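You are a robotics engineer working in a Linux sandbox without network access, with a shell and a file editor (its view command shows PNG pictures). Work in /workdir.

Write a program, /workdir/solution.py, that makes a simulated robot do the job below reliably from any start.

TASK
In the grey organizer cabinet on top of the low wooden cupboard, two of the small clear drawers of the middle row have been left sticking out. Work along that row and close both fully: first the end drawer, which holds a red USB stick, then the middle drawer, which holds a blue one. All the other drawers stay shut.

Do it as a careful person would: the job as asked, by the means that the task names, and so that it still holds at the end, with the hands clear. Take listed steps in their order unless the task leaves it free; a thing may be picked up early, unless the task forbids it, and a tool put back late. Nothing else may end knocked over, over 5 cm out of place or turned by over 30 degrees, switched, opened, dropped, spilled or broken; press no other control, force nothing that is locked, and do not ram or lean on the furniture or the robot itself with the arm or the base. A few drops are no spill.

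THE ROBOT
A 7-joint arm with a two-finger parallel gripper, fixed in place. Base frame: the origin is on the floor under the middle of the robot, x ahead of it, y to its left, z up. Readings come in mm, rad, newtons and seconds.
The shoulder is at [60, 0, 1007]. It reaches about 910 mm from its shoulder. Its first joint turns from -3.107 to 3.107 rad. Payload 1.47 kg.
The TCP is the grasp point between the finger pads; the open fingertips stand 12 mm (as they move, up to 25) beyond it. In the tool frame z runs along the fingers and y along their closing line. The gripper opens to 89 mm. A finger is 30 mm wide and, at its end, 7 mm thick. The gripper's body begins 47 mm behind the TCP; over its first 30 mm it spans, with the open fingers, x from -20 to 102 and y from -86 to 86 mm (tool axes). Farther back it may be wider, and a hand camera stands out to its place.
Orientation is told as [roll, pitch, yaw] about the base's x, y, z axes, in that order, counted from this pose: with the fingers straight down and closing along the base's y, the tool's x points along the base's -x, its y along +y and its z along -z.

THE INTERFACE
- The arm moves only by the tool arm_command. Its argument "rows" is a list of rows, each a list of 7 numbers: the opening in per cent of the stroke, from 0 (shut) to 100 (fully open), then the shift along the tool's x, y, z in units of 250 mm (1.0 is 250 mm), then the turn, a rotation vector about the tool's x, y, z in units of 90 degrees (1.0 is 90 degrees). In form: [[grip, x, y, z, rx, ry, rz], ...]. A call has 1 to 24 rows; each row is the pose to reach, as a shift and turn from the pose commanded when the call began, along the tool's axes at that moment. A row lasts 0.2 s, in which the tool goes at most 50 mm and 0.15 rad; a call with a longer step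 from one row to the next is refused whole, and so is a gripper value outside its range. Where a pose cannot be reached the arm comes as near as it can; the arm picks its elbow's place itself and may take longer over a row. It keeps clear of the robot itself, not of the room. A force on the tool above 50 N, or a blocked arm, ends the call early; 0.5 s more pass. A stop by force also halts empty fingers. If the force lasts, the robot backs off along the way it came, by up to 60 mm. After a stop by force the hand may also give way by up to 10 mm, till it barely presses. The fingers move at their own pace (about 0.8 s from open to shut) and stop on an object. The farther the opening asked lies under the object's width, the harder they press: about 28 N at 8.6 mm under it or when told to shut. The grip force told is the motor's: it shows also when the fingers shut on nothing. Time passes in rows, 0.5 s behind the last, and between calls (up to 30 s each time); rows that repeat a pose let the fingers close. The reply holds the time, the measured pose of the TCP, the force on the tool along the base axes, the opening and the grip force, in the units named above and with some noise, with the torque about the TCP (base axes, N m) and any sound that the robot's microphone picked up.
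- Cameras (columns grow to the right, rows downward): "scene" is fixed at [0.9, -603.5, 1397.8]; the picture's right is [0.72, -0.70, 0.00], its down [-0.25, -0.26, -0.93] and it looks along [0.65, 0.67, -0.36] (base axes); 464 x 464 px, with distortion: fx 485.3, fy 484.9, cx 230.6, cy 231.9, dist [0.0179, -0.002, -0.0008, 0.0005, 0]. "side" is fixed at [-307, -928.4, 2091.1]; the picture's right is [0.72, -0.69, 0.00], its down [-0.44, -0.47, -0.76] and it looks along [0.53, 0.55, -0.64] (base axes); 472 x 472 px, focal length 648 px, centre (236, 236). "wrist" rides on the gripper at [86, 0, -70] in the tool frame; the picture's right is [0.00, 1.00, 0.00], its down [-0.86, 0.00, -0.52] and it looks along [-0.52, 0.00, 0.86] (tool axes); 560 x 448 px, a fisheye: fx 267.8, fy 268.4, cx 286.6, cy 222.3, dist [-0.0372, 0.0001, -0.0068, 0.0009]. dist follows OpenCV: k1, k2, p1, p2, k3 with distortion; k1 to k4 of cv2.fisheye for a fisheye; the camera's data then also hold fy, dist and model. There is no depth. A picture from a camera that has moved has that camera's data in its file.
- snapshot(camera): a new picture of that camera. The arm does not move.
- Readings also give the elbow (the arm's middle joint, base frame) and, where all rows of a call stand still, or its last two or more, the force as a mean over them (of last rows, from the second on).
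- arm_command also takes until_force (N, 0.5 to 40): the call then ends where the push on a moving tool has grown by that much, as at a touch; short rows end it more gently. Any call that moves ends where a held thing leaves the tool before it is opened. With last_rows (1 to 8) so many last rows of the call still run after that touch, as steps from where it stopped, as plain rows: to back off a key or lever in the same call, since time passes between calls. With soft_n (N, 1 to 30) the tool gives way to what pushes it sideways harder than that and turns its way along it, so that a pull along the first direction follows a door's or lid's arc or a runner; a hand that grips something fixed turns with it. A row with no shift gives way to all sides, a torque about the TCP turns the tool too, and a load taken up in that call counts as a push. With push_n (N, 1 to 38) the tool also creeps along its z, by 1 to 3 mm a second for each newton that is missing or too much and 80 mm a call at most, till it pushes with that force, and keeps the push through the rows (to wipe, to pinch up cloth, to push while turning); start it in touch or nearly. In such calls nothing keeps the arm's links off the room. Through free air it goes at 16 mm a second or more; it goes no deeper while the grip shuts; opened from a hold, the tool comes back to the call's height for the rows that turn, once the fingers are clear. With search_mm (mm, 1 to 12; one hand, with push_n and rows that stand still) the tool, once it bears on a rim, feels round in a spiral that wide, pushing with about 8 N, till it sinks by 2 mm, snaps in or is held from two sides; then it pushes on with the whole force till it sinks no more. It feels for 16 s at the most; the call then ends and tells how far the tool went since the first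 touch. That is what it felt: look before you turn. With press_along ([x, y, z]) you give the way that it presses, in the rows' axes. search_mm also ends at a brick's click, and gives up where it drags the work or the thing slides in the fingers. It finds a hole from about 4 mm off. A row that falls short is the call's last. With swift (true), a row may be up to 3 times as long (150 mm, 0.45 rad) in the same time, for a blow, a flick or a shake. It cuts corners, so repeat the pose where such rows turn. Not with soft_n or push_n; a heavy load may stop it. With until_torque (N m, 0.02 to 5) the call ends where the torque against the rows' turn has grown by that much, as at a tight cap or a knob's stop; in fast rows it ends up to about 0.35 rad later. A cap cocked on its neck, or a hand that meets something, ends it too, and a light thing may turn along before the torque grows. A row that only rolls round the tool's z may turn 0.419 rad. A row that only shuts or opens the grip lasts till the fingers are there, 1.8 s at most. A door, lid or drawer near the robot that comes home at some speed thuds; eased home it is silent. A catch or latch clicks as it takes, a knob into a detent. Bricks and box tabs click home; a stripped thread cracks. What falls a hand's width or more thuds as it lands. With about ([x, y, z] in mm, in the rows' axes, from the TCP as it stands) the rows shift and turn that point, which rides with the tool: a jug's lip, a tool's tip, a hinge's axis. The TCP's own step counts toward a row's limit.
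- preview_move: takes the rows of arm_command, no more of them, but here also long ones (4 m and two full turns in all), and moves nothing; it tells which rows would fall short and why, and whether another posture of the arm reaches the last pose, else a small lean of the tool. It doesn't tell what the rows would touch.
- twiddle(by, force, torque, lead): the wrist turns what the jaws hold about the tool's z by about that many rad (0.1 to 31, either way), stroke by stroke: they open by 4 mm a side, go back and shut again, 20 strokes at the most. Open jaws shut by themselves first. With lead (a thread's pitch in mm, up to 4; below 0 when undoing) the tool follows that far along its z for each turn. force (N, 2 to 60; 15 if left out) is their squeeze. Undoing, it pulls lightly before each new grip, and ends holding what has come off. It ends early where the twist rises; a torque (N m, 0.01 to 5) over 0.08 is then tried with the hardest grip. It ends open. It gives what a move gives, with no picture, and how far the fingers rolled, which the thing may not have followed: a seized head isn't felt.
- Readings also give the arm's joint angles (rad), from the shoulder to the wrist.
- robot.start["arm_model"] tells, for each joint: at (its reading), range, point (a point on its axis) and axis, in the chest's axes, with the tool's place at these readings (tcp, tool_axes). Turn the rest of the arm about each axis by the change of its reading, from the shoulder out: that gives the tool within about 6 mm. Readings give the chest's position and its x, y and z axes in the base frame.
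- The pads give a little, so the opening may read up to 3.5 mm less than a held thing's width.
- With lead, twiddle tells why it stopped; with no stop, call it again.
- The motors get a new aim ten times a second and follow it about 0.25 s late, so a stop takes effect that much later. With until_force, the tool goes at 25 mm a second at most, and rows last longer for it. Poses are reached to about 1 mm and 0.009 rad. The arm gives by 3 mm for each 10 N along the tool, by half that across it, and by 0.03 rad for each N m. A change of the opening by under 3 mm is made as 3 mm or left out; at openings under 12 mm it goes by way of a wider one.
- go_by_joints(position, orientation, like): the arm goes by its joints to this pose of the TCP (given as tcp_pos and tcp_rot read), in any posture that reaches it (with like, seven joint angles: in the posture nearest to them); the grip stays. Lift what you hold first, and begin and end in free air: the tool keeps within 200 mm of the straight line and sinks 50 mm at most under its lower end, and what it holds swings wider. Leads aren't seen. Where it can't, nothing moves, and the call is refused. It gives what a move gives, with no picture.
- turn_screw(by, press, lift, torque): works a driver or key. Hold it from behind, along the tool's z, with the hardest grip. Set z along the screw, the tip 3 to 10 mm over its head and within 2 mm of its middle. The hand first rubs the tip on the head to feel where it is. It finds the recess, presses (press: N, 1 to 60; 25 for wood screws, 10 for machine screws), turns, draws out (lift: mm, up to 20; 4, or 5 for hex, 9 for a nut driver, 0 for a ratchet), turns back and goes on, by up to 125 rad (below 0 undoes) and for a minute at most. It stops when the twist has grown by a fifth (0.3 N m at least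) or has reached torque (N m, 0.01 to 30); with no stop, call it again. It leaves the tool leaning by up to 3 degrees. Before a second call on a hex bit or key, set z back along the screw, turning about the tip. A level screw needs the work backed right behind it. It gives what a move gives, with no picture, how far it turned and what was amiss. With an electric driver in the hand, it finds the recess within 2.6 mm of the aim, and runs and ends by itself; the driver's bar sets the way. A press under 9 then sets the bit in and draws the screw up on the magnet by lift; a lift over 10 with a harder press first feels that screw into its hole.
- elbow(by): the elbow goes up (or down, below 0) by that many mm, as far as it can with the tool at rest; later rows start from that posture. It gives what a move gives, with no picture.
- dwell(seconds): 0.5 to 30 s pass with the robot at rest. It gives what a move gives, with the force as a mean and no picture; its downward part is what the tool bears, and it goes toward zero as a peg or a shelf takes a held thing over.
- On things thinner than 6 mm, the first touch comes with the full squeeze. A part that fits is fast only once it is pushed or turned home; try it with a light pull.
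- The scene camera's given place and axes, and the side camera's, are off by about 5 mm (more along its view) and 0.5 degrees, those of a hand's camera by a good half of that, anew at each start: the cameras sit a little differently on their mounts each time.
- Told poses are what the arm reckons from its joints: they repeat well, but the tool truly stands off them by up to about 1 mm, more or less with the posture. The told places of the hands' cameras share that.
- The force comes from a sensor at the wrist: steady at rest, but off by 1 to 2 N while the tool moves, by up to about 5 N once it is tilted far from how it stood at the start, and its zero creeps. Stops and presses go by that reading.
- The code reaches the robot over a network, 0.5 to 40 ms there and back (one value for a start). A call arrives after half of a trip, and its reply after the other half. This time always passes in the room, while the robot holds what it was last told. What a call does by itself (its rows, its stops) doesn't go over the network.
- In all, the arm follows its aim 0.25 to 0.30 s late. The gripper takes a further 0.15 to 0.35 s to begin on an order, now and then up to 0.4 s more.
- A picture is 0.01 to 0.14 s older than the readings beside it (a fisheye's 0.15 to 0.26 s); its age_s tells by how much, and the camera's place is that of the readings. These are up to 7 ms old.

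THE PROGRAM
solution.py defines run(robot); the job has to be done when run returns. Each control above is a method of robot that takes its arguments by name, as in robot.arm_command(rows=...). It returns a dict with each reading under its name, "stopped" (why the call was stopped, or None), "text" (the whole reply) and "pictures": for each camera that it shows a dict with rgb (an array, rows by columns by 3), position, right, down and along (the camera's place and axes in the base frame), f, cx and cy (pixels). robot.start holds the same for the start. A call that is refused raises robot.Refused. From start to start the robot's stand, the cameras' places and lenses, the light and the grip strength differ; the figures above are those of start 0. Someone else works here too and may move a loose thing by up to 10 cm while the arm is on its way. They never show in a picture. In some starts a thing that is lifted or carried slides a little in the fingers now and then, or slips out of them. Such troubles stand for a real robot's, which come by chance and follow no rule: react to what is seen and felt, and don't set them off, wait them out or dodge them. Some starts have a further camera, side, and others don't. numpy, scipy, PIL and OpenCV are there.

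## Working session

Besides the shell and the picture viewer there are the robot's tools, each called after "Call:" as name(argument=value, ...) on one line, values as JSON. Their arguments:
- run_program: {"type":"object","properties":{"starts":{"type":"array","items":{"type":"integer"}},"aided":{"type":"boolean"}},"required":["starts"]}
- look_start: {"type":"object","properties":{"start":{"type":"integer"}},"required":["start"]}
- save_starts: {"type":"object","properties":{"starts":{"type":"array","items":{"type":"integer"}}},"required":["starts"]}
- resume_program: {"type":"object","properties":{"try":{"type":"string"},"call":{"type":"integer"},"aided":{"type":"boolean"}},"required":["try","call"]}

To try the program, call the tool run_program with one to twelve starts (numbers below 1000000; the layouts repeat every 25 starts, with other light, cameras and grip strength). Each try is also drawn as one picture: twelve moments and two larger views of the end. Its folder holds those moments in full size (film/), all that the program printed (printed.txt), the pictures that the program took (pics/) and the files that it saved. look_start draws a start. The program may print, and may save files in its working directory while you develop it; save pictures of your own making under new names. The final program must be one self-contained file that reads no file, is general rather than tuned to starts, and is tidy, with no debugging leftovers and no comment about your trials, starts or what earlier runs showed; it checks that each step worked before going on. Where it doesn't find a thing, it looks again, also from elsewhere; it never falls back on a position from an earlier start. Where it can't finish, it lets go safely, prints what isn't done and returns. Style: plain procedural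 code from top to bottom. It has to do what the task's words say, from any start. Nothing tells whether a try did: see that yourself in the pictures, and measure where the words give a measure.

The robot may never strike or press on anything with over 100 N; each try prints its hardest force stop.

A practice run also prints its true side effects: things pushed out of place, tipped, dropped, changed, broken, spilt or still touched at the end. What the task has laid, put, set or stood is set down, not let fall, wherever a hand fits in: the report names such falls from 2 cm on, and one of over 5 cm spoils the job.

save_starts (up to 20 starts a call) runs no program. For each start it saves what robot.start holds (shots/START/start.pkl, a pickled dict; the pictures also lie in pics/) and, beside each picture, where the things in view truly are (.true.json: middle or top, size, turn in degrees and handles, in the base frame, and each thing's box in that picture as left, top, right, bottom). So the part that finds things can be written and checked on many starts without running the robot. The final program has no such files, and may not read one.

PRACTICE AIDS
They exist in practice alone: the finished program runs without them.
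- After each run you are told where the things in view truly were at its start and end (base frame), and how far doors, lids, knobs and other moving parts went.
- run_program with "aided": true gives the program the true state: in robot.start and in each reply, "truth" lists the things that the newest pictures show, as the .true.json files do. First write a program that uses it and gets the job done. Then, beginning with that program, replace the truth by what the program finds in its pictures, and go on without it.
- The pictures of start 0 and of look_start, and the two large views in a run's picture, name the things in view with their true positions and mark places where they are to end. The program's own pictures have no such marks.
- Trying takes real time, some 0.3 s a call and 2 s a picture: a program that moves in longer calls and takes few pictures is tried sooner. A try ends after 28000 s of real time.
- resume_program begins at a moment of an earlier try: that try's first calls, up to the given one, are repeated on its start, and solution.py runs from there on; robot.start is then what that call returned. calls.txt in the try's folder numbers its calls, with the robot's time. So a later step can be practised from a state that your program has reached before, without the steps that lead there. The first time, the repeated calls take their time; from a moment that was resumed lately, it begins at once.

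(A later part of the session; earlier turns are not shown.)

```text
   off [1. 0. 0.]

start 13: the program ran to its end; ended at 41 s after 22 calls; force stops 0; side effects: none; picture: runs/006_start13/film.png
truly, at the start (base frame, mm): third right parts cabinet drawer middle [657.0, 375.0, 973.0], slid to 50.0 (shut 0.0, open 133.0); third middle parts cabinet drawer middle [579.0, 452.0, 973.0], slid to 50.0 (shut 0.0, open 133.0)
truly, at the end (base frame, mm): third right parts cabinet drawer middle [692.0, 410.0, 973.0], slid to -0.0 (shut 0.0, open 133.0); third middle parts cabinet drawer middle [615.0, 488.0, 973.0], slid to -0.0 (shut 0.0, open 133.0); 1 GB memory module middle [609.0, 482.0, 1026.0], turned -134.0 degrees; second middle parts cabinet drawer middle [615.0, 488.0, 1038.0], slid to 0.0 (shut 0.0, open 133.0); top middle parts cabinet drawer middle [615.0, 488.0, 1102.0], slid to 0.0 (shut 0.0, open 133.0); usb stick middle [604.0, 477.0, 965.0], turned -130.0 degrees; 16 GB memory module middle [686.0, 405.0, 1026.0], turned -130.0 degrees; 2 GB memory module middle [532.0, 559.0, 1026.0], turned -138.0 degrees; second right parts cabinet drawer middle [692.0, 410.0, 1038.0], slid to 0.0 (shut 0.0, open 133.0); second left parts cabinet drawer middle [538.0, 565.0, 1038.0], slid to 0.0 (shut 0.0, open 133.0); usb stick middle [525.0, 552.0, 965.0], turned -145.0 degrees; top right parts cabinet drawer middle [692.0, 410.0, 1102.0], slid to 0.0 (shut 0.0, open 133.0); usb stick middle [682.0, 401.0, 965.0], turned -115.0 degrees; top left parts cabinet drawer middle [538.0, 565.0, 1102.0], slid to 0.0 (shut 0.0, open 133.0); third left parts cabinet drawer middle [538.0, 565.0, 973.0], slid to 0.0 (shut 0.0, open 133.0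); fourth middle parts cabinet drawer middle [615.0, 488.0, 909.0], slid to 0.0 (shut 0.0, open 133.0)
truly, parts that move: third right parts cabinet drawer slides from 0 (shut) to 133 (open) mm: 50 at the start, -0 to 50 on the way, -0 at the end; third middle parts cabinet drawer slides from 0 (shut) to 133 (open) mm: 50 at the start, -0 to 50 on the way, -0 at the end; second middle parts cabinet drawer slides from 0 (shut) to 133 (open) mm: 0 at the start, 0 to 0 on the way, 0 at the end; top middle parts cabinet drawer slides from 0 (shut) to 133 (open) mm: 0 at the start, 0 to 0 on the way, 0 at the end; second right parts cabinet drawer slides from 0 (shut) to 133 (open) mm: 0 at the start, 0 to 0 on the way, 0 at the end; second left parts cabinet drawer slides from 0 (shut) to 133 (open) mm: 0 at the start, 0 to 0 on the way, 0 at the end; top right parts cabinet drawer slides from 0 (shut) to 133 (open) mm: 0 at the start, 0 to 0 on the way, 0 at the end; top left parts cabinet drawer slides from 0 (shut) to 133 (open) mm: 0 at the start, 0 to 0 on the way, 0 at the end
0] None None
   off [-0.1 -0.3  0. ]
pre 9.1 [510.1, 227.1, 989.2] F [1.7, 1.6, 1.4] q [0.791, 0.569, -0.648, 2.562, -0.527, -1.653, 0.339] el [218.1, 114.8, 1231.0] None None
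   off [0.6 0.4 0.2]
near 16.3 [597.0, 313.4, 989.1] F [1.2, 1.3, 1.0] q [0.773, 0.7, -0.517, 2.171, -0.412, -1.395, 0.431] el [238.1, 137.8, 1202.0] None None
   heard click [608.4, 325.5, 989.6]
home 20.5 [608.4, 325.5, 989.6] F [0.8, 0.8, 1.6] q [0.792, 0.728, -0.524, 2.117, -0.382, -1.36, 0.449] el [239.0, 144.0, 1196.0] stopped in row 19: the force on the tool changed by as much as was asked; the commanded pose now lies on the row's line, as far along as the tool got click
   depth 45.2
time_s: 20.5
tcp_pos: [608.4, 325.5, 989.6]
tcp_rot: [2.962, 1.571, 0.602]
ft_force: [0.8, 0.8, 1.6]
torque: [-0.13, 0.15, -0.02]
grip_width: 0.0
grasp_force: 22.3
joint angles: [0.792, 0.728, -0.524, 2.117, -0.382, -1.36, 0.449]
elbow: [239.0, 144.0, 1196.0]
joints allow a turn about the tool's z of: [5.236, -5.061]
chest position: [-0.1, -0.0, 1006.9]
chest axes: [[1.0, 0.0, 0.0], [0.0, 1.0, 0.0], [0.0, 0.0, 1.0]]
heard: click
stopped in row 19: the force on the tool changed by as much as was asked; the commanded pose now lies on the row's line, as far along as the tool got
back 22.4 [509.0, 227.1, 989.1] F [1.5, 1.6, 1.7] q [0.763, 0.555, -0.614, 2.569, -0.531, -1.646, 0.318] el [219.0, 109.9, 1232.9] None None
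view 24.9 [432.7, 302.8, 1053.2] F [1.8, 1.4, 1.5] q [1.091, 0.127, -0.553, 2.8, -0.253, -1.363, 0.126] el [122.0, 59.8, 1292.0] None None
   off [ 0.6 -1.3 -0.8]
pre 26.0 [431.3, 304.1, 989.2] F [1.5, 1.6, 1.6] q [1.038, 0.452, -0.487, 2.742, -0.194, -1.62, 0.199] el [167.0, 134.0, 1250.0] None None
   off [-0.8  0.   0.2]
near 33.0 [519.3, 391.2, 989.4] F [1.2, 1.1, 1.6] q [1.026, 0.613, -0.44, 2.328, -0.124, -1.36, 0.274] el [186.9, 165.9, 1219.1] None None
   heard click [530.9, 403.1, 989.0]
home 37.2 [530.9, 403.1, 989.0] F [1.0, 0.9, 1.4] q [1.016, 0.639, -0.428, 2.267, -0.12, -1.323, 0.279] el [190.8, 169.1, 1214.2] stopped in row 19: the force on the tool changed by as much as was asked; the commanded pose now lies on the row's line, as far along as the tool got click
   depth 45.1
back 39.1 [432.1, 303.9, 989.5] F [1.6, 1.8, 1.3] q [1.021, 0.445, -0.461, 2.744, -0.182, -1.614, 0.187] el [168.0, 132.1, 1251.0] None None
view 41.2 [432.6, 304.4, 1054.0] F [1.4, 1.2, 1.3] q [1.044, 0.119, -0.497, 2.8, -0.243, -1.354, 0.112] el [122.2, 57.2, 1292.0] None None
   off [0.5 0.3 0. ]

start 19: the program ran to its end; ended at 44 s after 22 calls; force stops 0; side effects: none; picture: runs/006_start19/film.png
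truly, at the start (base frame, mm): third right parts cabinet drawer middle [730.0, -150.0, 973.0], slid to 50.0 (shut 0.0, open 133.0); third middle parts cabinet drawer middle [730.0, -40.0, 973.0], slid to 50.0 (shut 0.0, open 133.0); top right parts cabinet drawer middle [780.0, -150.0, 1102.0], slid to 0.0 (shut 0.0, open 133.0); usb stick middle [711.0, -150.0, 965.0], turned -160.0 degrees; top middle parts cabinet drawer middle [780.0, -40.0, 1102.0], slid to 0.0 (shut 0.0, open 133.0); usb stick middle [711.0, -40.0, 965.0], turned -175.0 degrees; 16 GB memory module middle [771.0, -150.0, 1026.0], turned -175.0 degrees; second right parts cabinet drawer middle [780.0, -150.0, 1038.0], slid to 0.0 (shut 0.0, open 133.0); 1 GB memory module middle [771.0, -40.0, 1026.0], turned -179.0 degrees; second middle parts cabinet drawer middle [780.0, -40.0, 1038.0], slid to 0.0 (shut 0.0, open 133.0); top left parts cabinet drawer middle [780.0, 69.0, 1102.0], slid to 0.0 (shut 0.0, open 133.0); 2 GB memory module middle [772.0, 69.0, 1026.0], turned 177.0 degrees; second left parts cabinet drawer middle [780.0, 69.0, 1038.0], slid to 0.0 (shut 0.0, open 133.0); usb stick middle [762.0, 69.0, 965.0], turned 170.0 degrees; fourth right parts cabinet drawer middle [780.0, -150.0, 909.0], slid to 0.0 (shut 0.0, open 133.0); third left parts cabinet drawer middle [780.0, 69.0, 973.0], slid to 0.0 (shut 0.0, open 133.0)
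truly, at the end (base frame, mm): third right parts cabinet drawer middle [780.0, -150.0, 973.0], slid to 0.0 (shut 0.0, open 133.0); third middle parts cabinet drawer middle [780.0, -40.0, 973.0], slid to -0.0 (shut 0.0, open 133.0); 1 GB memory module middle [771.0, -40.0, 1026.0], turned -179.0 degrees; second middle parts cabinet drawer middle [780.0, -40.0, 1038.0], slid to 0.0 (shut 0.0, open 133.0); top middle parts cabinet drawer middle [780.0, -40.0, 1102.0], slid to 0.0 (shut 0.0, open 133.0); usb stick middle [768.0, -40.0, 965.0], turned -175.0 degrees; 2 GB memory module middle [772.0, 69.0, 1026.0], turned 177.0 degrees; 16 GB memory module middle [771.0, -150.0, 1026.0], turned -175.0 degrees; second left parts cabinet drawer middle [780.0, 69.0, 1038.0], slid to 0.0 (shut 0.0, open 133.0); usb stick middle [762.0, 69.0, 965.0], turned 170.0 degrees; second right parts cabinet drawer middle [780.0, -150.0, 1038.0], slid to 0.0 (shut 0.0, open 133.0); top left parts cabinet drawer middle [780.0, 69.0, 1102.0], slid to 0.0 (shut 0.0, open 133.0); usb stick middle [765.0, -150.0, 965.0], turned -160.0 degrees; top right parts cabinet drawer middle [780.0, -150.0, 1102.0], slid to 0.0 (shut 0.0, open 133.0); third left parts cabinet drawer middle [780.0, 69.0, 973.0], slid to 0.0 (shut 0.0, open 133.0); fourth middle parts cabinet drawer middle [780.0, -40.0, 909.0], slid to 0.0 (shut 0.0, open 133.0)
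truly, parts that move: third right parts cabinet drawer slides from 0 (shut) to 133 (open) mm: 50 at the start, -0 to 50 on the way, 0 at the end; third middle parts cabinet drawer slides from 0 (shut) to 133 (open) mm: 50 at the start, -0 to 50 on the way, -0 at the end; top right parts cabinet drawer slides from 0 (shut) to 133 (open) mm: 0 at the start, 0 to 0 on the way, 0 at the end; top middle parts cabinet drawer slides from 0 (shut) to 133 (open) mm: 0 at the start, 0 to 0 on the way, 0 at the end; second right parts cabinet drawer slides from 0 (shut) to 133 (open) mm: 0 at the start, 0 to 0 on the way, 0 at the end; second middle parts cabinet drawer slides from 0 (shut) to 133 (open) mm: 0 at the start, 0 to 0 on the way, 0 at the end; top left parts cabinet drawer slides from 0 (shut) to 133 (open) mm: 0 at the start, 0 to 0 on the way, 0 at the end; second left parts cabinet drawer slides from 0 (shut) to 133 (open) mm: 0 at the start, 0 to 0 on the way, 0 at the end
8, 988.5] F [0.1, 0.0, 0.0] q [1.389, -0.922, -1.965, 2.777, -0.562, -1.112, -0.716] el [62.9, -250.2, 1168.0] None None
   off [ 0.2  0.7 -0.5]
near 17.1 [642.8, -149.5, 988.9] F [-0.2, -0.1, 0.1] q [1.758, -1.033, -2.005, 2.384, -0.398, -1.021, -0.752] el [155.1, -250.1, 1138.0] None None
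   heard click [660.6, -149.3, 989.5]
home 21.5 [660.6, -149.3, 989.5] F [-0.8, 0.0, 0.2] q [1.801, -1.047, -2.005, 2.323, -0.374, -0.993, -0.761] el [167.0, -247.0, 1134.0] stopped in row 19: the force on the tool changed by as much as was asked; the commanded pose now lies on the row's line, as far along as the tool got click
   depth 44.9
time_s: 21.5
tcp_pos: [660.6, -149.3, 989.5]
tcp_rot: [0.286, 1.571, -2.857]
ft_force: [-0.8, 0.0, 0.2]
torque: [-0.03, 0.01, 0.0]
grip_width: 0.0
grasp_force: 21.9
joint angles: [1.801, -1.047, -2.005, 2.323, -0.374, -0.993, -0.761]
elbow: [167.0, -247.0, 1134.0]
joints allow a turn about the tool's z of: [5.236, -3.142]
chest position: [-0.1, -0.0, 1007.0]
chest axes: [[1.0, 0.0, 0.0], [0.0, 1.0, 0.0], [0.0, 0.0, 1.0]]
heard: click
stopped in row 19: the force on the tool changed by as much as was asked; the commanded pose now lies on the row's line, as far along as the tool got
back 23.6 [520.8, -149.6, 989.6] F [0.1, 0.0, 0.2] q [1.388, -0.911, -1.965, 2.775, -0.567, -1.107, -0.709] el [63.0, -249.0, 1171.1] None None
view 26.1 [520.5, -40.0, 1053.5] F [-0.1, 0.0, 0.1] q [1.525, -0.661, -1.555, 2.89, -0.023, -1.286, -0.653] el [103.9, -181.9, 1239.1] None None
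   off [ 0.   0.  -0.5]
pre 27.8 [520.2, -39.8, 989.1] F [0.0, 0.0, 0.2] q [1.852, -0.848, -1.955, 2.85, -0.19, -1.492, -0.771] el [170.9, -210.0, 1185.9] None None
   off [-0.3  0.2  0.1]
near 35.0 [644.0, -39.6, 989.3] F [-0.5, 0.0, -0.2] q [2.073, -0.97, -2.005, 2.433, -0.124, -1.276, -0.817] el [224.0, -200.0, 1155.1] None None
   heard click [660.8, -40.3, 989.1]
home 39.4 [660.8, -40.3, 989.1] F [-0.7, -0.1, 0.2] q [2.105, -0.99, -2.014, 2.37, -0.122, -1.244, -0.824] el [232.0, -197.1, 1149.2] stopped in row 19: the force on the tool changed by as much as was asked; the commanded pose now lies on the row's line, as far along as the tool got click
   depth 44.7
back 41.5 [520.8, -39.7, 989.9] F [-0.1, 0.1, 0.2] q [1.84, -0.867, -1.937, 2.85, -0.185, -1.485, -0.794] el [170.1, -214.1, 1182.0] None None
view 43.6 [520.9, -40.6, 1053.5] F [-0.1, 0.1, 0.0] q [1.52, -0.649, -1.553, 2.889, -0.024, -1.281, -0.642] el [103.9, -179.1, 1241.0] None None
   off [ 0.4 -0.6 -0.5]

start 24: the program ran to its end; ended at 44 s after 22 calls; force stops 0; side effects: none; picture: runs/006_start24/film.png
truly, at the start (base frame, mm): third right parts cabinet drawer middle [730.0, -150.0, 973.0], slid to 50.0 (shut 0.0, open 133.0); third middle parts cabinet drawer middle [730.0, -40.0, 973.0], slid to 50.0 (shut 0.0, open 133.0)
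truly, at the end (base frame, mm): third right parts cabinet drawer middle [780.0, -150.0, 973.0], slid to -0.0 (shut 0.0, open 133.0); third middle parts cabinet drawer middle [780.0, -40.0, 973.0], slid to -0.0 (shut 0.0, open 133.0); 1 GB memory module middle [771.0, -40.0, 1026.0], turned -179.0 degrees; second middle parts cabinet drawer middle [780.0, -40.0, 1038.0], slid to 0.0 (shut 0.0, open 133.0); top middle parts cabinet drawer middle [780.0, -40.0, 1102.0], slid to 0.0 (shut 0.0, open 133.0); usb stick middle [768.0, -40.0, 965.0], turned -175.0 degrees; 2 GB memory module middle [772.0, 69.0, 1026.0], turned 177.0 degrees; 16 GB memory module middle [771.0, -150.0, 1026.0], turned -175.0 degrees; second left parts cabinet drawer middle [780.0, 69.0, 1038.0], slid to 0.0 (shut 0.0, open 133.0); usb stick middle [762.0, 69.0, 965.0], turned 170.0 degrees; second right parts cabinet drawer middle [780.0, -150.0, 1038.0], slid to 0.0 (shut 0.0, open 133.0); top left parts cabinet drawer middle [780.0, 69.0, 1102.0], slid to 0.0 (shut 0.0, open 133.0); top right parts cabinet drawer middle [780.0, -150.0, 1102.0], slid to 0.0 (shut 0.0, open 133.0); usb stick middle [769.0, -150.0, 965.0], turned -160.0 degrees; third left parts cabinet drawer middle [780.0, 69.0, 973.0], slid to 0.0 (shut 0.0, open 133.0); fourth middle parts cabinet drawer middle [780.0, -40.0, 909.0], slid to 0.0 (shut 0.0, open 133.0)
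truly, parts that move: third right parts cabinet drawer slides from 0 (shut) to 133 (open) mm: 50 at the start, -0 to 50 on the way, -0 at the end; third middle parts cabinet drawer slides from 0 (shut) to 133 (open) mm: 50 at the start, -0 to 50 on the way, -0 at the end; second middle parts cabinet drawer slides from 0 (shut) to 133 (open) mm: 0 at the start, 0 to 0 on the way, 0 at the end; top middle parts cabinet drawer slides from 0 (shut) to 133 (open) mm: 0 at the start, 0 to 0 on the way, 0 at the end; second left parts cabinet drawer slides from 0 (shut) to 133 (open) mm: 0 at the start, 0 to 0 on the way, 0 at the end; second right parts cabinet drawer slides from 0 (shut) to 133 (open) mm: 0 at the start, 0 to 0 on the way, 0 at the end; top left parts cabinet drawer slides from 0 (shut) to 133 (open) mm: 0 at the start, 0 to 0 on the way, 0 at the end; top right parts cabinet drawer slides from 0 (shut) to 133 (open) mm: 0 at the start, 0 to 0 on the way, 0 at the end
10.0 [521.5, -149.3, 989.1] F [0.4, -0.6, 0.0] q [-0.569, 0.433, -0.045, 2.663, -0.611, -1.546, 0.038] el [202.1, -94.1, 1250.8] None None
   off [1.  0.2 0.1]
near 18.1 [644.6, -149.4, 988.4] F [0.1, -0.8, 0.2] q [-0.48, 0.588, 0.047, 2.283, -0.457, -1.318, 0.093] el [243.9, -93.1, 1221.0] None None
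   heard click [660.7, -149.8, 989.9]
home 22.3 [660.7, -149.8, 989.9] F [-0.7, -0.7, 0.5] q [-0.473, 0.607, 0.056, 2.229, -0.449, -1.279, 0.105] el [248.9, -93.0, 1218.0] stopped in row 19: the force on the tool changed by as much as was asked; the commanded pose now lies on the row's line, as far along as the tool got click
   depth 44.8
time_s: 22.3
tcp_pos: [660.7, -149.8, 989.9]
tcp_rot: [-1.204, 1.569, 1.939]
ft_force: [-0.7, -0.7, 0.5]
torque: [-0.01, 0.04, 0.13]
grip_width: 0.0
grasp_force: 22.2
joint angles: [-0.473, 0.607, 0.056, 2.229, -0.449, -1.279, 0.105]
elbow: [248.9, -93.0, 1218.0]
joints allow a turn about the tool's z of: [5.236, -5.061]
chest position: [0.1, 0.1, 1007.0]
chest axes: [[1.0, 0.0, 0.0], [0.0, 1.0, 0.0], [0.0, 0.0, 1.0]]
heard: click
stopped in row 19: the force on the tool changed by as much as was asked; the commanded pose now lies on the row's line, as far along as the tool got
back 24.6 [520.6, -149.8, 988.4] F [0.2, -0.9, -0.1] q [-0.571, 0.429, -0.047, 2.667, -0.614, -1.543, 0.045] el [200.9, -94.0, 1252.2] None None
view 27.3 [520.7, -39.6, 1053.9] F [0.4, -0.7, 0.1] q [-0.34, 0.063, 0.145, 2.869, -0.201, -1.365, 0.033] el [128.9, -15.9, 1295.9] None None
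   off [ 0.2  0.4 -0.1]
pre 28.5 [520.5, -39.5, 988.6] F [0.3, -0.7, 0.1] q [-0.316, 0.384, 0.141, 2.815, -0.185, -1.613, -0.063] el [211.9, -41.9, 1259.1] None None
   off [ 0.   0.5 -0.4]
near 35.5 [643.6, -40.6, 989.3] F [0.1, -1.2, 0.2] q [-0.269, 0.534, 0.161, 2.409, -0.133, -1.356, -0.054] el [249.0, -43.1, 1233.0] None None
   heard click [660.7, -40.2, 988.8]
home 39.9 [660.7, -40.2, 988.8] F [-0.1, -0.6, 0.3] q [-0.262, 0.564, 0.162, 2.346, -0.129, -1.323, -0.056] el [256.1, -44.0, 1227.0] stopped in row 19: the force on the tool changed by as much as was asked; the commanded pose now lies on the row's line, as far along as the tool got click
   depth 44.8
back 42.2 [520.9, -39.7, 989.8] F [0.5, -0.7, -0.3] q [-0.298, 0.379, 0.133, 2.817, -0.166, -1.611, -0.058] el [211.9, -39.0, 1260.1] None None
view 44.3 [519.7, -38.9, 1053.0] F [0.4, -0.7, 0.0] q [-0.318, 0.066, 0.127, 2.871, -0.194, -1.37, 0.031] el [130.0, -16.0, 1295.9] None None
   off [-0.8  1.1 -1. ]

start 31: the program ran to its end; ended at 43 s after 22 calls; force stops 0; side effects: none; picture: runs/006_start31/film.png
truly, at the start (base frame, mm): third right parts cabinet drawer middle [680.0, -300.0, 973.0], slid to 50.0 (shut 0.0, open 133.0); third middle parts cabinet drawer middle [680.0, -190.0, 973.0], slid to 50.0 (shut 0.0, open 133.0)
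truly, at the end (base frame, mm): third right parts cabinet drawer middle [730.0, -300.0, 973.0], slid to -0.0 (shut 0.0, open 133.0); third middle parts cabinet drawer middle [730.0, -190.0, 973.0], slid to 0.0 (shut 0.0, open 133.0); 1 GB memory module middle [721.0, -190.0, 1026.0], turned -179.0 degrees; second middle parts cabinet drawer middle [730.0, -190.0, 1038.0], slid to 0.0 (shut 0.0, open 133.0); usb stick middle [714.0, -190.0, 965.0], turned -175.0 degrees; top middle parts cabinet drawer middle [730.0, -190.0, 1102.0], slid to 0.0 (shut 0.0, open 133.0); 16 GB memory module middle [721.0, -300.0, 1026.0], turned -175.0 degrees; 2 GB memory module middle [721.0, -81.0, 1026.0], turned 177.0 degrees; second right parts cabinet drawer middle [730.0, -300.0, 1038.0], slid to 0.0 (shut 0.0, open 133.0); second left parts cabinet drawer middle [730.0, -81.0, 1038.0], slid to 0.0 (shut 0.0, open 133.0); usb stick middle [711.0, -81.0, 965.0], turned 170.0 degrees; top right parts cabinet drawer middle [730.0, -300.0, 1102.0], slid to 0.0 (shut 0.0, open 133.0); top left parts cabinet drawer middle [730.0, -81.0, 1102.0], slid to 0.0 (shut 0.0, open 133.0); usb stick middle [718.0, -300.0, 965.0], turned -160.0 degrees; third left parts cabinet drawer middle [730.0, -81.0, 973.0], slid to 0.0 (shut 0.0, open 133.0); fourth middle parts cabinet drawer middle [730.0, -190.0, 909.0], slid to 0.0 (shut 0.0, open 133.0)
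truly, parts that move: third right parts cabinet drawer slides from 0 (shut) to 133 (open) mm: 50 at the start, -0 to 50 on the way, -0 at the end; third middle parts cabinet drawer slides from 0 (shut) to 133 (open) mm: 50 at the start, -0 to 50 on the way, 0 at the end; second middle parts cabinet drawer slides from 0 (shut) to 133 (open) mm: 0 at the start, 0 to 0 on the way, 0 at the end; top middle parts cabinet drawer slides from 0 (shut) to 133 (open) mm: 0 at the start, 0 to 0 on the way, 0 at the end; second right parts cabinet drawer slides from 0 (shut) to 133 (open) mm: 0 at the start, 0 to 0 on the way, 0 at the end; second left parts cabinet drawer slides from 0 (shut) to 133 (open) mm: 0 at the start, 0 to 0 on the way, 0 at the end; top right parts cabinet drawer slides from 0 (shut) to 133 (open) mm: 0 at the start, 0 to 0 on the way, 0 at the end; top left parts cabinet drawer slides from 0 (shut) to 133 (open) mm: 0 at the start, 0 to 0 on the way, 0 at the end

pre 9.3 [470.4, -300.2, 988.7] F [0.0, 0.0, -0.1] q [-0.578, 0.019, -0.44, 2.541, 2.042, 1.283, -2.625] el [91.8, -48.1, 1299.1] None None
   off [-0.1 -0.7 -0.3]
near 16.3 [594.0, -299.5, 988.9] F [-0.5, -0.2, -0.5] q [-0.447, 0.246, -0.312, 2.253, 2.3, 1.159, -2.618] el [161.0, -66.0, 1279.1] None None
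   heard click [610.5, -299.3, 989.2]
home 20.8 [610.5, -299.3, 989.2] F [-0.8, 0.4, -0.1] q [-0.433, 0.281, -0.3, 2.206, 2.325, 1.14, -2.613] el [170.9, -67.9, 1275.0] stopped in row 20: the force on the tool changed by as much as was asked; the commanded pose now lies on the row's line, as far along as the tool got click
   depth 45.0
time_s: 20.8
tcp_pos: [610.5, -299.3, 989.2]
tcp_rot: [2.709, 1.571, -0.43]
ft_force: [-0.8, 0.4, -0.1]
torque: [0.01, -0.04, 0.01]
grip_width: 0.0
grasp_force: 14.5
joint angles: [-0.433, 0.281, -0.3, 2.206, 2.325, 1.14, -2.613]
elbow: [170.9, -67.9, 1275.0]
joints allow a turn about the tool's z of: [5.76, -0.349]
chest position: [-0.0, 0.1, 1007.0]
chest axes: [[1.0, 0.0, 0.0], [0.0, 1.0, 0.0], [0.0, 0.0, 1.0]]
heard: click
stopped in row 20: the force on the tool changed by as much as was asked; the commanded pose now lies on the row's line, as far along as the tool got
back 22.9 [470.8, -299.4, 988.1] F [0.2, -0.3, -0.3] q [-0.567, 0.019, -0.445, 2.548, 2.058, 1.285, -2.635] el [91.9, -47.0, 1298.9] None None
view 25.4 [470.1, -189.9, 1054.5] F [-0.1, 0.0, -0.3] q [-0.463, -0.475, -0.253, 2.773, 2.21, 0.909, -2.595] el [-25.0, 28.1, 1291.0] None None
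   off [-0.4  0.1  0.5]
pre 27.1 [470.5, -189.5, 988.9] F [0.0, 0.0, -0.3] q [-0.471, -0.265, -0.298, 2.815, 2.271, 1.112, -2.763] el [28.1, -1.0, 1303.1] None None
   off [ 0.   0.5 -0.1]
near 34.2 [592.9, -189.9, 988.7] F [-0.2, -0.1, -0.3] q [-0.342, 0.059, -0.178, 2.471, 2.532, 1.052, -2.796] el [122.1, -32.0, 1295.8] None None
   heard click [610.6, -189.8, 988.6]
home 38.6 [610.6, -189.8, 988.6] F [-0.8, 0.4, -0.1] q [-0.332, 0.106, -0.169, 2.414, 2.545, 1.044, -2.789] el [135.0, -34.9, 1292.9] stopped in row 20: the force on the tool changed by as much as was asked; the commanded pose now lies on the row's line, as far along as the tool got click
   depth 44.9
back 40.8 [470.8, -189.8, 989.0] F [0.0, -0.2, -0.5] q [-0.468, -0.264, -0.304, 2.813, 2.269, 1.112, -2.761] el [27.8, -1.0, 1303.1] None None
view 43.0 [469.8, -190.4, 1054.5] F [0.2, 0.2, -0.6] q [-0.463, -0.48, -0.248, 2.773, 2.218, 0.895, -2.592] el [-26.9, 28.9, 1290.1] None None
   off [-0.7 -0.4  0.5]

start 58: the program ran to its end; ended at 43 s after 22 calls; force stops 0; side effects: none; picture: runs/006_start58/film.png
truly, at the start (base frame, mm): third right parts cabinet drawer middle [730.0, -150.0, 973.0], slid to 50.0 (shut 0.0, open 133.0); third middle parts cabinet drawer middle [730.0, -40.0, 973.0], slid to 50.0 (shut 0.0, open 133.0); top left parts cabinet drawer middle [780.0, 69.0, 1102.0], slid to 0.0 (shut 0.0, open 133.0); usb stick middle [711.0, -40.0, 965.0], turned -175.0 degrees; 2 GB memory module middle [772.0, 69.0, 1026.0], turned 177.0 degrees; second left parts cabinet drawer middle [780.0, 69.0, 1038.0], slid to 0.0 (shut 0.0, open 133.0); top middle parts cabinet drawer middle [780.0, -40.0, 1102.0], slid to 0.0 (shut 0.0, open 133.0); usb stick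 middle [762.0, 69.0, 965.0], turned 170.0 degrees; 1 GB memory module middle [771.0, -40.0, 1026.0], turned -179.0 degrees; second middle parts cabinet drawer middle [780.0, -40.0, 1038.0], slid to 0.0 (shut 0.0, open 133.0); third left parts cabinet drawer middle [780.0, 69.0, 973.0], slid to 0.0 (shut 0.0, open 133.0); usb stick middle [711.0, -150.0, 965.0], turned -160.0 degrees; fourth left parts cabinet drawer middle [780.0, 69.0, 909.0], slid to 0.0 (shut 0.0, open 133.0); top right parts cabinet drawer middle [780.0, -150.0, 1102.0], slid to 0.0 (shut 0.0, open 133.0); 16 GB memory module middle [771.0, -150.0, 1026.0], turned -175.0 degrees; second right parts cabinet drawer middle [780.0, -150.0, 1038.0], slid to 0.0 (shut 0.0, open 133.0)
truly, at the end (base frame, mm): third right parts cabinet drawer middle [780.0, -150.0, 973.0], slid to -0.0 (shut 0.0, open 133.0); third middle parts cabinet drawer middle [780.0, -40.0, 973.0], slid to 0.0 (shut 0.0, open 133.0); 1 GB memory module middle [771.0, -40.0, 1026.0], turned -179.0 degrees; second middle parts cabinet drawer middle [780.0, -40.0, 1038.0], slid to 0.0 (shut 0.0, open 133.0); top middle parts cabinet drawer middle [780.0, -40.0, 1102.0], slid to 0.0 (shut 0.0, open 133.0); usb stick middle [770.0, -40.0, 965.0], turned -175.0 degrees; 2 GB memory module middle [772.0, 69.0, 1026.0], turned 177.0 degrees; 16 GB memory module middle [771.0, -150.0, 1026.0], turned -175.0 degrees; second left parts cabinet drawer middle [780.0, 69.0, 1038.0], slid to 0.0 (shut 0.0, open 133.0); usb stick middle [762.0, 69.0, 965.0], turned 170.0 degrees; second right parts cabinet drawer middle [780.0, -150.0, 1038.0], slid to 0.0 (shut 0.0, open 133.0); usb stick middle [765.0, -150.0, 965.0], turned -161.0 degrees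; top left parts cabinet drawer middle [780.0, 69.0, 1102.0], slid to 0.0 (shut 0.0, open 133.0); top right parts cabinet drawer middle [780.0, -150.0, 1102.0], slid to 0.0 (shut 0.0, open 133.0); third left parts cabinet drawer middle [780.0, 69.0, 973.0], slid to 0.0 (shut 0.0, open 133.0); fourth middle parts cabinet drawer middle [780.0, -40.0, 909.0], slid to 0.0 (shut 0.0, open 133.0)
truly, parts that move: third right parts cabinet drawer slides from 0 (shut) to 133 (open) mm: 50 at the start, -0 to 50 on the way, -0 at the end; third middle parts cabinet drawer slides from 0 (shut) to 133 (open) mm: 50 at the start, -0 to 50 on the way, 0 at the end; top left parts cabinet drawer slides from 0 (shut) to 133 (open) mm: 0 at the start, 0 to 0 on the way, 0 at the end; second left parts cabinet drawer slides from 0 (shut) to 133 (open) mm: 0 at the start, 0 to 0 on the way, 0 at the end; top middle parts cabinet drawer slides from 0 (shut) to 133 (open) mm: 0 at the start, 0 to 0 on the way, 0 at the end; second middle parts cabinet drawer slides from 0 (shut) to 133 (open) mm: 0 at the start, 0 to 0 on the way, 0 at the end; third left parts cabinet drawer slides from 0 (shut) to 133 (open) mm: 0 at the start, 0 to 0 on the way, 0 at the end; fourth left parts cabinet drawer slides from 0 (shut) to 133 (open) mm: 0 at the start, 0 to 0 on the way, 0 at the end
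.5 [520.4, -150.0, 988.8] F [-2.3, 1.6, 4.4] q [-1.1, 0.478, 0.492, 2.693, -0.648, -1.426, -0.164] el [162.0, -146.0, 1246.1] None None
   off [-0.1 -0.5 -0.2]
near 16.7 [644.2, -149.3, 988.2] F [-3.1, 1.8, 4.2] q [-0.915, 0.66, 0.543, 2.314, -0.478, -1.213, -0.18] el [213.0, -154.1, 1211.1] None None
   heard click [660.4, -149.2, 988.9]
home 20.8 [660.4, -149.2, 988.9] F [-3.1, 1.8, 4.5] q [-0.89, 0.682, 0.545, 2.262, -0.459, -1.182, -0.182] el [219.0, -154.1, 1206.0] stopped in row 18: the force on the tool changed by as much as was asked; the commanded pose now lies on the row's line, as far along as the tool got click
   depth 45.1
time_s: 20.8
tcp_pos: [660.4, -149.2, 988.9]
tcp_rot: [2.883, 1.571, -0.262]
ft_force: [-3.1, 1.8, 4.5]
torque: [0.1, 0.5, -0.2]
grip_width: 0.0
grasp_force: 22.1
joint angles: [-0.89, 0.682, 0.545, 2.262, -0.459, -1.182, -0.182]
elbow: [219.0, -154.1, 1206.0]
joints allow a turn about the tool's z of: [5.236, -5.061]
chest position: [-0.2, -0.0, 1006.9]
chest axes: [[1.0, 0.0, 0.0], [0.0, 1.0, 0.0], [0.0, 0.0, 1.0]]
heard: click
stopped in row 18: the force on the tool changed by as much as was asked; the commanded pose now lies on the row's line, as far along as the tool got
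back 22.7 [520.5, -149.7, 989.1] F [-2.4, 1.7, 4.2] q [-1.059, 0.464, 0.454, 2.695, -0.639, -1.433, -0.145] el [165.1, -139.9, 1248.1] None None
view 25.2 [520.0, -40.4, 1053.6] F [-2.6, 1.8, 4.3] q [-0.867, 0.077, 0.677, 2.873, -0.199, -1.358, -0.005] el [126.0, -26.9, 1296.1] None None
   off [-0.5 -0.4 -0.4]
pre 26.9 [521.6, -39.7, 989.4] F [-2.5, 1.7, 4.3] q [-0.812, 0.469, 0.656, 2.82, -0.204, -1.574, -0.288] el [199.9, -101.1, 1249.0] None None
   off [1.1 0.3 0.4]
near 34.1 [643.7, -40.1, 989.1] F [-2.9, 1.8, 4.3] q [-0.705, 0.644, 0.66, 2.416, -0.148, -1.328, -0.346] el [240.0, -110.9, 1216.0] None None
   heard click [660.5, -39.6, 989.7]
home 38.4 [660.5, -39.6, 989.7] F [-3.2, 1.8, 4.2] q [-0.684, 0.668, 0.653, 2.356, -0.141, -1.295, -0.353] el [246.1, -111.1, 1210.9] stopped in row 19: the force on the tool changed by as much as was asked; the commanded pose now lies on the row's line, as far along as the tool got click
   depth 45.0
back 40.5 [520.8, -40.1, 988.5] F [-2.6, 1.9, 4.1] q [-0.785, 0.466, 0.635, 2.824, -0.192, -1.583, -0.279] el [201.9, -97.9, 1250.0] None None
view 42.6 [520.3, -39.5, 1052.8] F [-2.6, 1.8, 4.3] q [-0.873, 0.089, 0.684, 2.871, -0.197, -1.367, -0.016] el [127.9, -30.0, 1294.9] None None
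   off [-0.2  0.5 -1.2]

start 1008: the program ran to its end; ended at 42 s after 22 calls; force stops 0; side effects: none; picture: runs/006_start1008/film.png
truly, at the start (base frame, mm): third right parts cabinet drawer middle [730.0, -150.0, 973.0], slid to 50.0 (shut 0.0, open 133.0); third middle parts cabinet drawer middle [730.0, -40.0, 973.0], slid to 50.0 (shut 0.0, open 133.0); top left parts cabinet drawer middle [780.0, 69.0, 1102.0], slid to 0.0 (shut 0.0, open 133.0); 2 GB memory module middle [772.0, 69.0, 1026.0], turned 177.0 degrees; second left parts cabinet drawer middle [780.0, 69.0, 1038.0], slid to 0.0 (shut 0.0, open 133.0); usb stick middle [762.0, 69.0, 965.0], turned 170.0 degrees; third left parts cabinet drawer middle [780.0, 69.0, 973.0], slid to 0.0 (shut 0.0, open 133.0)
truly, at the end (base frame, mm): third right parts cabinet drawer middle [780.0, -150.0, 973.0], slid to 0.0 (shut 0.0, open 133.0); third middle parts cabinet drawer middle [780.0, -40.0, 973.0], slid to 0.0 (shut 0.0, open 133.0); 1 GB memory module middle [771.0, -40.0, 1026.0], turned -179.0 degrees; second middle parts cabinet drawer middle [780.0, -40.0, 1038.0], slid to 0.0 (shut 0.0, open 133.0); usb stick middle [763.0, -40.0, 965.0], turned -175.0 degrees; top middle parts cabinet drawer middle [780.0, -40.0, 1102.0], slid to 0.0 (shut 0.0, open 133.0); 2 GB memory module middle [772.0, 69.0, 1026.0], turned 177.0 degrees; 16 GB memory module middle [771.0, -150.0, 1026.0], turned -175.0 degrees; second left parts cabinet drawer middle [780.0, 69.0, 1038.0], slid to 0.0 (shut 0.0, open 133.0); usb stick middle [762.0, 69.0, 965.0], turned 170.0 degrees; second right parts cabinet drawer middle [780.0, -150.0, 1038.0], slid to 0.0 (shut 0.0, open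 133.0); top left parts cabinet drawer middle [780.0, 69.0, 1102.0], slid to 0.0 (shut 0.0, open 133.0); top right parts cabinet drawer middle [780.0, -150.0, 1102.0], slid to 0.0 (shut 0.0, open 133.0); usb stick middle [766.0, -150.0, 965.0], turned -160.0 degrees; third left parts cabinet drawer middle [780.0, 69.0, 973.0], slid to 0.0 (shut 0.0, open 133.0); fourth middle parts cabinet drawer middle [780.0, -40.0, 909.0], slid to 0.0 (shut 0.0, open 133.0)
truly, parts that move: third right parts cabinet drawer slides from 0 (shut) to 133 (open) mm: 50 at the start, -0 to 50 on the way, 0 at the end; third middle parts cabinet drawer slides from 0 (shut) to 133 (open) mm: 50 at the start, -0 to 50 on the way, 0 at the end; top left parts cabinet drawer slides from 0 (shut) to 133 (open) mm: 0 at the start, 0 to 0 on the way, 0 at the end; second left parts cabinet drawer slides from 0 (shut) to 133 (open) mm: 0 at the start, 0 to 0 on the way, 0 at the end; third left parts cabinet drawer slides from 0 (shut) to 133 (open) mm: 0 at the start, 0 to 0 on the way, 0 at the end; second middle parts cabinet drawer slides from 0 (shut) to 133 (open) mm: 0 at the start, 0 to 0 on the way, 0 at the end; top middle parts cabinet drawer slides from 0 (shut) to 133 (open) mm: 0 at the start, 0 to 0 on the way, 0 at the end; second right parts cabinet drawer slides from 0 (shut) to 133 (open) mm: 0 at the start, 0 to 0 on the way, 0 at the end
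, -149.7, 988.4] F [-1.3, 0.5, 0.2] q [-1.218, 0.513, 0.618, 2.702, -0.646, -1.389, -0.227] el [151.1, -159.1, 1241.1] None None
   off [ 0.5 -0.2 -0.6]
near 16.5 [643.9, -149.3, 989.6] F [-1.3, 0.7, 0.0] q [-1.026, 0.698, 0.675, 2.33, -0.473, -1.178, -0.269] el [201.8, -170.9, 1204.9] None None
   heard click [660.4, -149.6, 989.1]
home 20.7 [660.4, -149.6, 989.1] F [-1.9, 0.4, 0.3] q [-0.997, 0.728, 0.672, 2.271, -0.459, -1.15, -0.272] el [210.0, -171.9, 1198.1] stopped in row 18: the force on the tool changed by as much as was asked; the commanded pose now lies on the row's line, as far along as the tool got click
   depth 45.1
time_s: 20.7
tcp_pos: [660.4, -149.6, 989.1]
tcp_rot: [1.932, 1.571, -1.21]
ft_force: [-1.9, 0.4, 0.3]
torque: [0.15, 0.05, -0.12]
grip_width: 0.0
grasp_force: 21.9
joint angles: [-0.997, 0.728, 0.672, 2.271, -0.459, -1.15, -0.272]
elbow: [210.0, -171.9, 1198.1]
joints allow a turn about the tool's z of: [5.236, -5.061]
chest position: [-0.0, -0.1, 1007.0]
chest axes: [[1.0, 0.0, 0.0], [0.0, 1.0, 0.0], [0.0, 0.0, 1.0]]
heard: click
stopped in row 18: the force on the tool changed by as much as was asked; the commanded pose now lies on the row's line, as far along as the tool got
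back 22.7 [520.5, -150.4, 989.1] F [-1.3, 0.4, 0.1] q [-1.201, 0.501, 0.597, 2.702, -0.644, -1.393, -0.211] el [151.9, -155.7, 1243.0] None None
view 25.3 [520.2, -39.3, 1053.9] F [-1.2, 0.2, 0.0] q [-1.063, 0.091, 0.881, 2.873, -0.188, -1.351, -0.03] el [124.9, -33.1, 1295.9] None None
   off [-0.3  0.7 -0.1]
pre 26.5 [520.5, -40.2, 988.6] F [-1.2, 0.5, 0.0] q [-0.939, 0.529, 0.791, 2.827, -0.209, -1.567, -0.374] el [196.1, -123.1, 1241.2] None None
   off [ 0.  -0.2 -0.4]
near 33.6 [643.9, -40.6, 988.6] F [-1.2, 0.3, 0.3] q [-0.796, 0.695, 0.77, 2.419, -0.147, -1.321, -0.428] el [237.9, -129.0, 1207.9] None None
   heard click [660.5, -39.9, 988.6]
home 37.9 [660.5, -39.9, 988.6] F [-1.8, 0.2, 0.1] q [-0.77, 0.719, 0.759, 2.358, -0.141, -1.288, -0.435] el [244.0, -128.0, 1201.9] stopped in row 19: the force on the tool changed by as much as was asked; the commanded pose now lies on the row's line, as far along as the tool got click
   depth 45.0
back 40.0 [520.2, -39.4, 989.6] F [-0.9, 0.3, -0.1] q [-0.918, 0.518, 0.784, 2.829, -0.185, -1.573, -0.363] el [197.0, -118.0, 1243.0] None None
view 42.2 [521.6, -39.8, 1053.6] F [-1.1, 0.4, 0.0] q [-1.065, 0.101, 0.881, 2.868, -0.194, -1.354, -0.035] el [125.9, -36.2, 1294.9] None None
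   off [ 1.1  0.2 -0.4]

start 345679: the program ran to its end; ended at 43 s after 22 calls; force stops 0; side effects: none; picture: runs/006_start345679/film.png
truly, at the start (base frame, mm): third right parts cabinet drawer middle [657.0, 375.0, 973.0], slid to 50.0 (shut 0.0, open 133.0); third middle parts cabinet drawer middle [579.0, 452.0, 973.0], slid to 50.0 (shut 0.0, open 133.0); top left parts cabinet drawer middle [538.0, 565.0, 1102.0], slid to 0.0 (shut 0.0, open 133.0)
truly, at the end (base frame, mm): third right parts cabinet drawer middle [692.0, 410.0, 973.0], slid to 0.0 (shut 0.0, open 133.0); third middle parts cabinet drawer middle [615.0, 488.0, 973.0], slid to -0.0 (shut 0.0, open 133.0); 1 GB memory module middle [609.0, 482.0, 1026.0], turned -134.0 degrees; second middle parts cabinet drawer middle [615.0, 488.0, 1038.0], slid to 0.0 (shut 0.0, open 133.0); usb stick middle [603.0, 475.0, 965.0], turned -130.0 degrees; top middle parts cabinet drawer middle [615.0, 488.0, 1102.0], slid to 0.0 (shut 0.0, open 133.0); 16 GB memory module middle [686.0, 405.0, 1026.0], turned -130.0 degrees; 2 GB memory module middle [532.0, 559.0, 1026.0], turned -138.0 degrees; second right parts cabinet drawer middle [692.0, 410.0, 1038.0], slid to 0.0 (shut 0.0, open 133.0); second left parts cabinet drawer middle [538.0, 565.0, 1038.0], slid to 0.0 (shut 0.0, open 133.0); usb stick middle [525.0, 552.0, 965.0], turned -145.0 degrees; top right parts cabinet drawer middle [692.0, 410.0, 1102.0], slid to 0.0 (shut 0.0, open 133.0); top left parts cabinet drawer middle [538.0, 565.0, 1102.0], slid to 0.0 (shut 0.0, open 133.0); usb stick middle [683.0, 401.0, 965.0], turned -115.0 degrees; third left parts cabinet drawer middle [538.0, 565.0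, 973.0], slid to 0.0 (shut 0.0, open 133.0); fourth middle parts cabinet drawer middle [615.0, 488.0, 909.0], slid to 0.0 (shut 0.0, open 133.0)
truly, parts that move: third right parts cabinet drawer slides from 0 (shut) to 133 (open) mm: 50 at the start, -0 to 50 on the way, 0 at the end; third middle parts cabinet drawer slides from 0 (shut) to 133 (open) mm: 50 at the start, -0 to 50 on the way, -0 at the end; top left parts cabinet drawer slides from 0 (shut) to 133 (open) mm: 0 at the start, 0 to 0 on the way, 0 at the end; second middle parts cabinet drawer slides from 0 (shut) to 133 (open) mm: 0 at the start, 0 to 0 on the way, 0 at the end; top middle parts cabinet drawer slides from 0 (shut) to 133 (open) mm: 0 at the start, 0 to 0 on the way, 0 at the end; second left parts cabinet drawer slides from 0 (shut) to 133 (open) mm: 0 at the start, 0 to 0 on the way, 0 at the end; second right parts cabinet drawer slides from 0 (shut) to 133 (open) mm: 0 at the start, 0 to 0 on the way, 0 at the end; top right parts cabinet drawer slides from 0 (shut) to 133 (open) mm: 0 at the start, 0 to 0 on the way, 0 at the end
ne
   off [ 0.3  1.3 -1. ]
pre 9.3 [508.9, 226.8, 989.2] F [0.4, -0.3, 0.3] q [0.239, 0.452, -0.066, 2.601, -0.607, -1.515, 0.077] el [231.0, 37.9, 1248.0] None None
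   off [-0.6  0.1  0.2]
near 16.4 [596.3, 313.2, 989.2] F [0.2, -0.5, 0.8] q [0.312, 0.616, 0.031, 2.213, -0.468, -1.279, 0.127] el [261.0, 67.2, 1216.1] None None
   heard click [608.3, 326.0, 988.9]
home 20.6 [608.3, 326.0, 988.9] F [-0.5, -0.8, 0.0] q [0.325, 0.649, 0.042, 2.149, -0.452, -1.251, 0.12] el [266.9, 71.9, 1209.1] stopped in row 18: the force on the tool changed by as much as was asked; the commanded pose now lies on the row's line, as far along as the tool got click
   depth 44.9
time_s: 20.6
tcp_pos: [608.3, 326.0, 988.9]
tcp_rot: [2.145, 1.568, -0.211]
ft_force: [-0.5, -0.8, 0.0]
torque: [0.0, -0.01, 0.05]
grip_width: 0.0
grasp_force: 21.4
joint angles: [0.325, 0.649, 0.042, 2.149, -0.452, -1.251, 0.12]
elbow: [266.9, 71.9, 1209.1]
joints allow a turn about the tool's z of: [5.236, -5.061]
chest position: [-0.1, -0.1, 1006.9]
chest axes: [[1.0, 0.0, 0.0], [0.0, 1.0, 0.0], [0.0, 0.0, 1.0]]
heard: click
stopped in row 18: the force on the tool changed by as much as was asked; the commanded pose now lies on the row's line, as far along as the tool got
back 22.8 [509.1, 226.2, 989.4] F [-0.1, -0.2, 0.4] q [0.22, 0.45, -0.044, 2.604, -0.604, -1.51, 0.063] el [231.0, 36.1, 1248.1] None None
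view 25.3 [432.8, 304.7, 1053.7] F [0.2, 0.1, 0.2] q [0.428, 0.106, 0.141, 2.803, -0.223, -1.339, 0.035] el [132.0, 41.0, 1293.0] None None
   off [ 0.7  0.6 -0.3]
pre 26.5 [431.6, 304.7, 988.3] F [0.1, 0.3, -0.3] q [0.445, 0.408, 0.145, 2.754, -0.209, -1.576, -0.056] el [205.0, 77.0, 1255.0] None None
   off [-0.5  0.6 -0.7]
near 34.0 [519.6, 390.9, 989.7] F [-0.4, -0.4, 0.7] q [0.487, 0.565, 0.178, 2.34, -0.154, -1.318, -0.054] el [232.9, 102.1, 1227.1] None None
   heard click [531.0, 403.2, 989.1]
home 38.2 [531.0, 403.2, 989.1] F [-0.5, -0.3, 0.3] q [0.494, 0.597, 0.182, 2.279, -0.148, -1.285, -0.058] el [237.9, 106.0, 1220.0] stopped in row 19: the force on the tool changed by as much as was asked; the commanded pose now lies on the row's line, as far along as the tool got click
   depth 45.0
back 40.4 [431.8, 304.5, 988.8] F [0.1, 0.0, 0.4] q [0.433, 0.403, 0.157, 2.756, -0.208, -1.571, -0.061] el [204.0, 76.1, 1255.9] None None
view 42.8 [432.1, 304.1, 1054.5] F [0.0, -0.1, 0.3] q [0.405, 0.101, 0.162, 2.805, -0.223, -1.339, 0.037] el [131.0, 39.7, 1293.0] None None
   off [0.  0.  0.5]

start 789013: the program ran to its end; ended at 42 s after 22 calls; force stops 0; side effects: none; picture: runs/006_start789013/film.png
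truly, at the start (base frame, mm): third right parts cabinet drawer middle [657.0, 375.0, 973.0], slid to 50.0 (shut 0.0, open 133.0); third middle parts cabinet drawer middle [579.0, 452.0, 973.0], slid to 50.0 (shut 0.0, open 133.0); top right parts cabinet drawer middle [692.0, 410.0, 1102.0], slid to 0.0 (shut 0.0, open 133.0); usb stick middle [644.0, 362.0, 965.0], turned -115.0 degrees; top middle parts cabinet drawer middle [615.0, 488.0, 1102.0], slid to 0.0 (shut 0.0, open 133.0); usb stick middle [567.0, 440.0, 965.0], turned -130.0 degrees; 16 GB memory module middle [686.0, 405.0, 1026.0], turned -130.0 degrees; second right parts cabinet drawer middle [692.0, 410.0, 1038.0], slid to 0.0 (shut 0.0, open 133.0); 1 GB memory module middle [609.0, 482.0, 1026.0], turned -134.0 degrees; second middle parts cabinet drawer middle [615.0, 488.0, 1038.0], slid to 0.0 (shut 0.0, open 133.0); top left parts cabinet drawer middle [538.0, 565.0, 1102.0], slid to 0.0 (shut 0.0, open 133.0); 2 GB memory module middle [532.0, 559.0, 1026.0], turned -138.0 degrees; second left parts cabinet drawer middle [538.0, 565.0, 1038.0], slid to 0.0 (shut 0.0, open 133.0); usb stick middle [525.0, 552.0, 965.0], turned -145.0 degrees; fourth right parts cabinet drawer middle [692.0, 410.0, 909.0], slid to 0.0 (shut 0.0, open 133.0); fourth middle parts cabinet drawer middle [615.0, 488.0, 909.0], slid to 0.0 (shut 0.0, open 133.0)
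truly, at the end (base frame, mm): third right parts cabinet drawer middle [692.0, 410.0, 973.0], slid to 0.0 (shut 0.0, open 133.0); third middle parts cabinet drawer middle [615.0, 488.0, 973.0], slid to -0.0 (shut 0.0, open 133.0); 1 GB memory module middle [609.0, 482.0, 1026.0], turned -134.0 degrees; second middle parts cabinet drawer middle [615.0, 488.0, 1038.0], slid to 0.0 (shut 0.0, open 133.0); top middle parts cabinet drawer middle [615.0, 488.0, 1102.0], slid to 0.0 (shut 0.0, open 133.0); usb stick middle [607.0, 480.0, 965.0], turned -130.0 degrees; 16 GB memory module middle [686.0, 405.0, 1026.0], turned -130.0 degrees; 2 GB memory module middle [532.0, 559.0, 1026.0], turned -138.0 degrees; second right parts cabinet drawer middle [692.0, 410.0, 1038.0], slid to 0.0 (shut 0.0, open 133.0); second left parts cabinet drawer middle [538.0, 565.0, 1038.0], slid to 0.0 (shut 0.0, open 133.0); usb stick middle [525.0, 552.0, 965.0], turned -145.0 degrees; usb stick middle [682.0, 401.0, 965.0], turned -115.0 degrees; top right parts cabinet drawer middle [692.0, 410.0, 1102.0], slid to 0.0 (shut 0.0, open 133.0); top left parts cabinet drawer middle [538.0, 565.0, 1102.0], slid to 0.0 (shut 0.0, open 133.0); third left parts cabinet drawer middle [538.0, 565.0, 973.0], slid to 0.0 (shut 0.0, open 133.0); fourth middle parts cabinet drawer middle [615.0, 488.0, 909.0], slid to 0.0 (shut 0.0, open 133.0)
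truly, parts that move: third right parts cabinet drawer slides from 0 (shut) to 133 (open) mm: 50 at the start, -0 to 50 on the way, 0 at the end; third middle parts cabinet drawer slides from 0 (shut) to 133 (open) mm: 50 at the start, -0 to 50 on the way, -0 at the end; top right parts cabinet drawer slides from 0 (shut) to 133 (open) mm: 0 at the start, 0 to 0 on the way, 0 at the end; top middle parts cabinet drawer slides from 0 (shut) to 133 (open) mm: 0 at the start, 0 to 0 on the way, 0 at the end; second right parts cabinet drawer slides from 0 (shut) to 133 (open) mm: 0 at the start, 0 to 0 on the way, 0 at the end; second middle parts cabinet drawer slides from 0 (shut) to 133 (open) mm: 0 at the start, 0 to 0 on the way, 0 at the end; top left parts cabinet drawer slides from 0 (shut) to 133 (open) mm: 0 at the start, 0 to 0 on the way, 0 at the end; second left parts cabinet drawer slides from 0 (shut) to 133 (open) mm: 0 at the start, 0 to 0 on the way, 0 at the end
3 [510.0, 227.4, 989.3] F [0.9, -0.5, 0.7] q [2.183, -1.0, -1.95, 2.71, -0.562, -1.049, -0.766] el [248.1, -181.9, 1148.9] None None
   off [0.5 0.7 0.3]
near 16.5 [596.4, 314.1, 989.0] F [0.4, -0.3, 0.4] q [2.546, -1.1, -1.967, 2.318, -0.372, -0.958, -0.82] el [310.9, -111.0, 1122.1] None None
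   heard click [609.4, 326.2, 988.7]
home 20.9 [609.4, 326.2, 988.7] F [-0.1, -1.0, 0.8] q [2.594, -1.121, -1.972, 2.253, -0.36, -0.937, -0.827] el [318.0, -101.0, 1115.9] stopped in row 20: the force on the tool changed by as much as was asked; the commanded pose now lies on the row's line, as far along as the tool got click
   depth 44.0
time_s: 20.9
tcp_pos: [609.4, 326.2, 988.7]
tcp_rot: [0.745, 1.571, -1.613]
ft_force: [-0.1, -1.0, 0.8]
torque: [-0.07, 0.12, 0.1]
grip_width: 0.0
grasp_force: 21.4
joint angles: [2.594, -1.121, -1.972, 2.253, -0.36, -0.937, -0.827]
elbow: [318.0, -101.0, 1115.9]
joints allow a turn about the tool's z of: [5.236, -2.793]
chest position: [0.1, 0.0, 1007.1]
chest axes: [[1.0, 0.0, 0.0], [0.0, 1.0, 0.0], [0.0, 0.0, 1.0]]
heard: click
stopped in row 20: the force on the tool changed by as much as was asked; the commanded pose now lies on the row's line, as far along as the tool got
back 23.1 [509.2, 226.3, 989.5] F [0.2, -0.7, 0.6] q [2.169, -1.005, -1.925, 2.723, -0.524, -1.044, -0.792] el [246.0, -184.8, 1149.0] None None
view 25.5 [432.8, 304.0, 1054.4] F [0.6, -0.4, 0.8] q [2.342, -0.761, -1.576, 2.829, -0.017, -1.244, -0.754] el [239.0, -108.0, 1219.0] None None
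   off [ 0.7 -0.1  0.4]
pre 26.9 [431.3, 304.2, 988.8] F [0.2, -0.6, 0.7] q [2.597, -0.93, -1.922, 2.798, -0.204, -1.424, -0.845] el [295.9, -85.0, 1168.0] None None
   off [-0.8  0.1 -0.2]
near 33.9 [518.5, 390.8, 988.2] F [0.4, -0.5, 0.8] q [2.845, -1.045, -1.972, 2.374, -0.133, -1.23, -0.885] el [326.0, -31.0, 1136.0] None None
   heard click [532.0, 403.1, 989.1]
home 38.2 [532.0, 403.1, 989.1] F [0.4, -1.3, 0.9] q [2.878, -1.049, -1.991, 2.307, -0.138, -1.189, -0.869] el [328.2, -22.9, 1134.9] stopped in row 19: the force on the tool changed by as much as was asked; the commanded pose now lies on the row's line, as far along as the tool got click
   depth 44.3
back 40.3 [431.6, 304.4, 989.8] F [0.3, -0.6, 0.2] q [2.595, -0.927, -1.916, 2.798, -0.201, -1.422, -0.843] el [295.0, -85.2, 1169.1] None None
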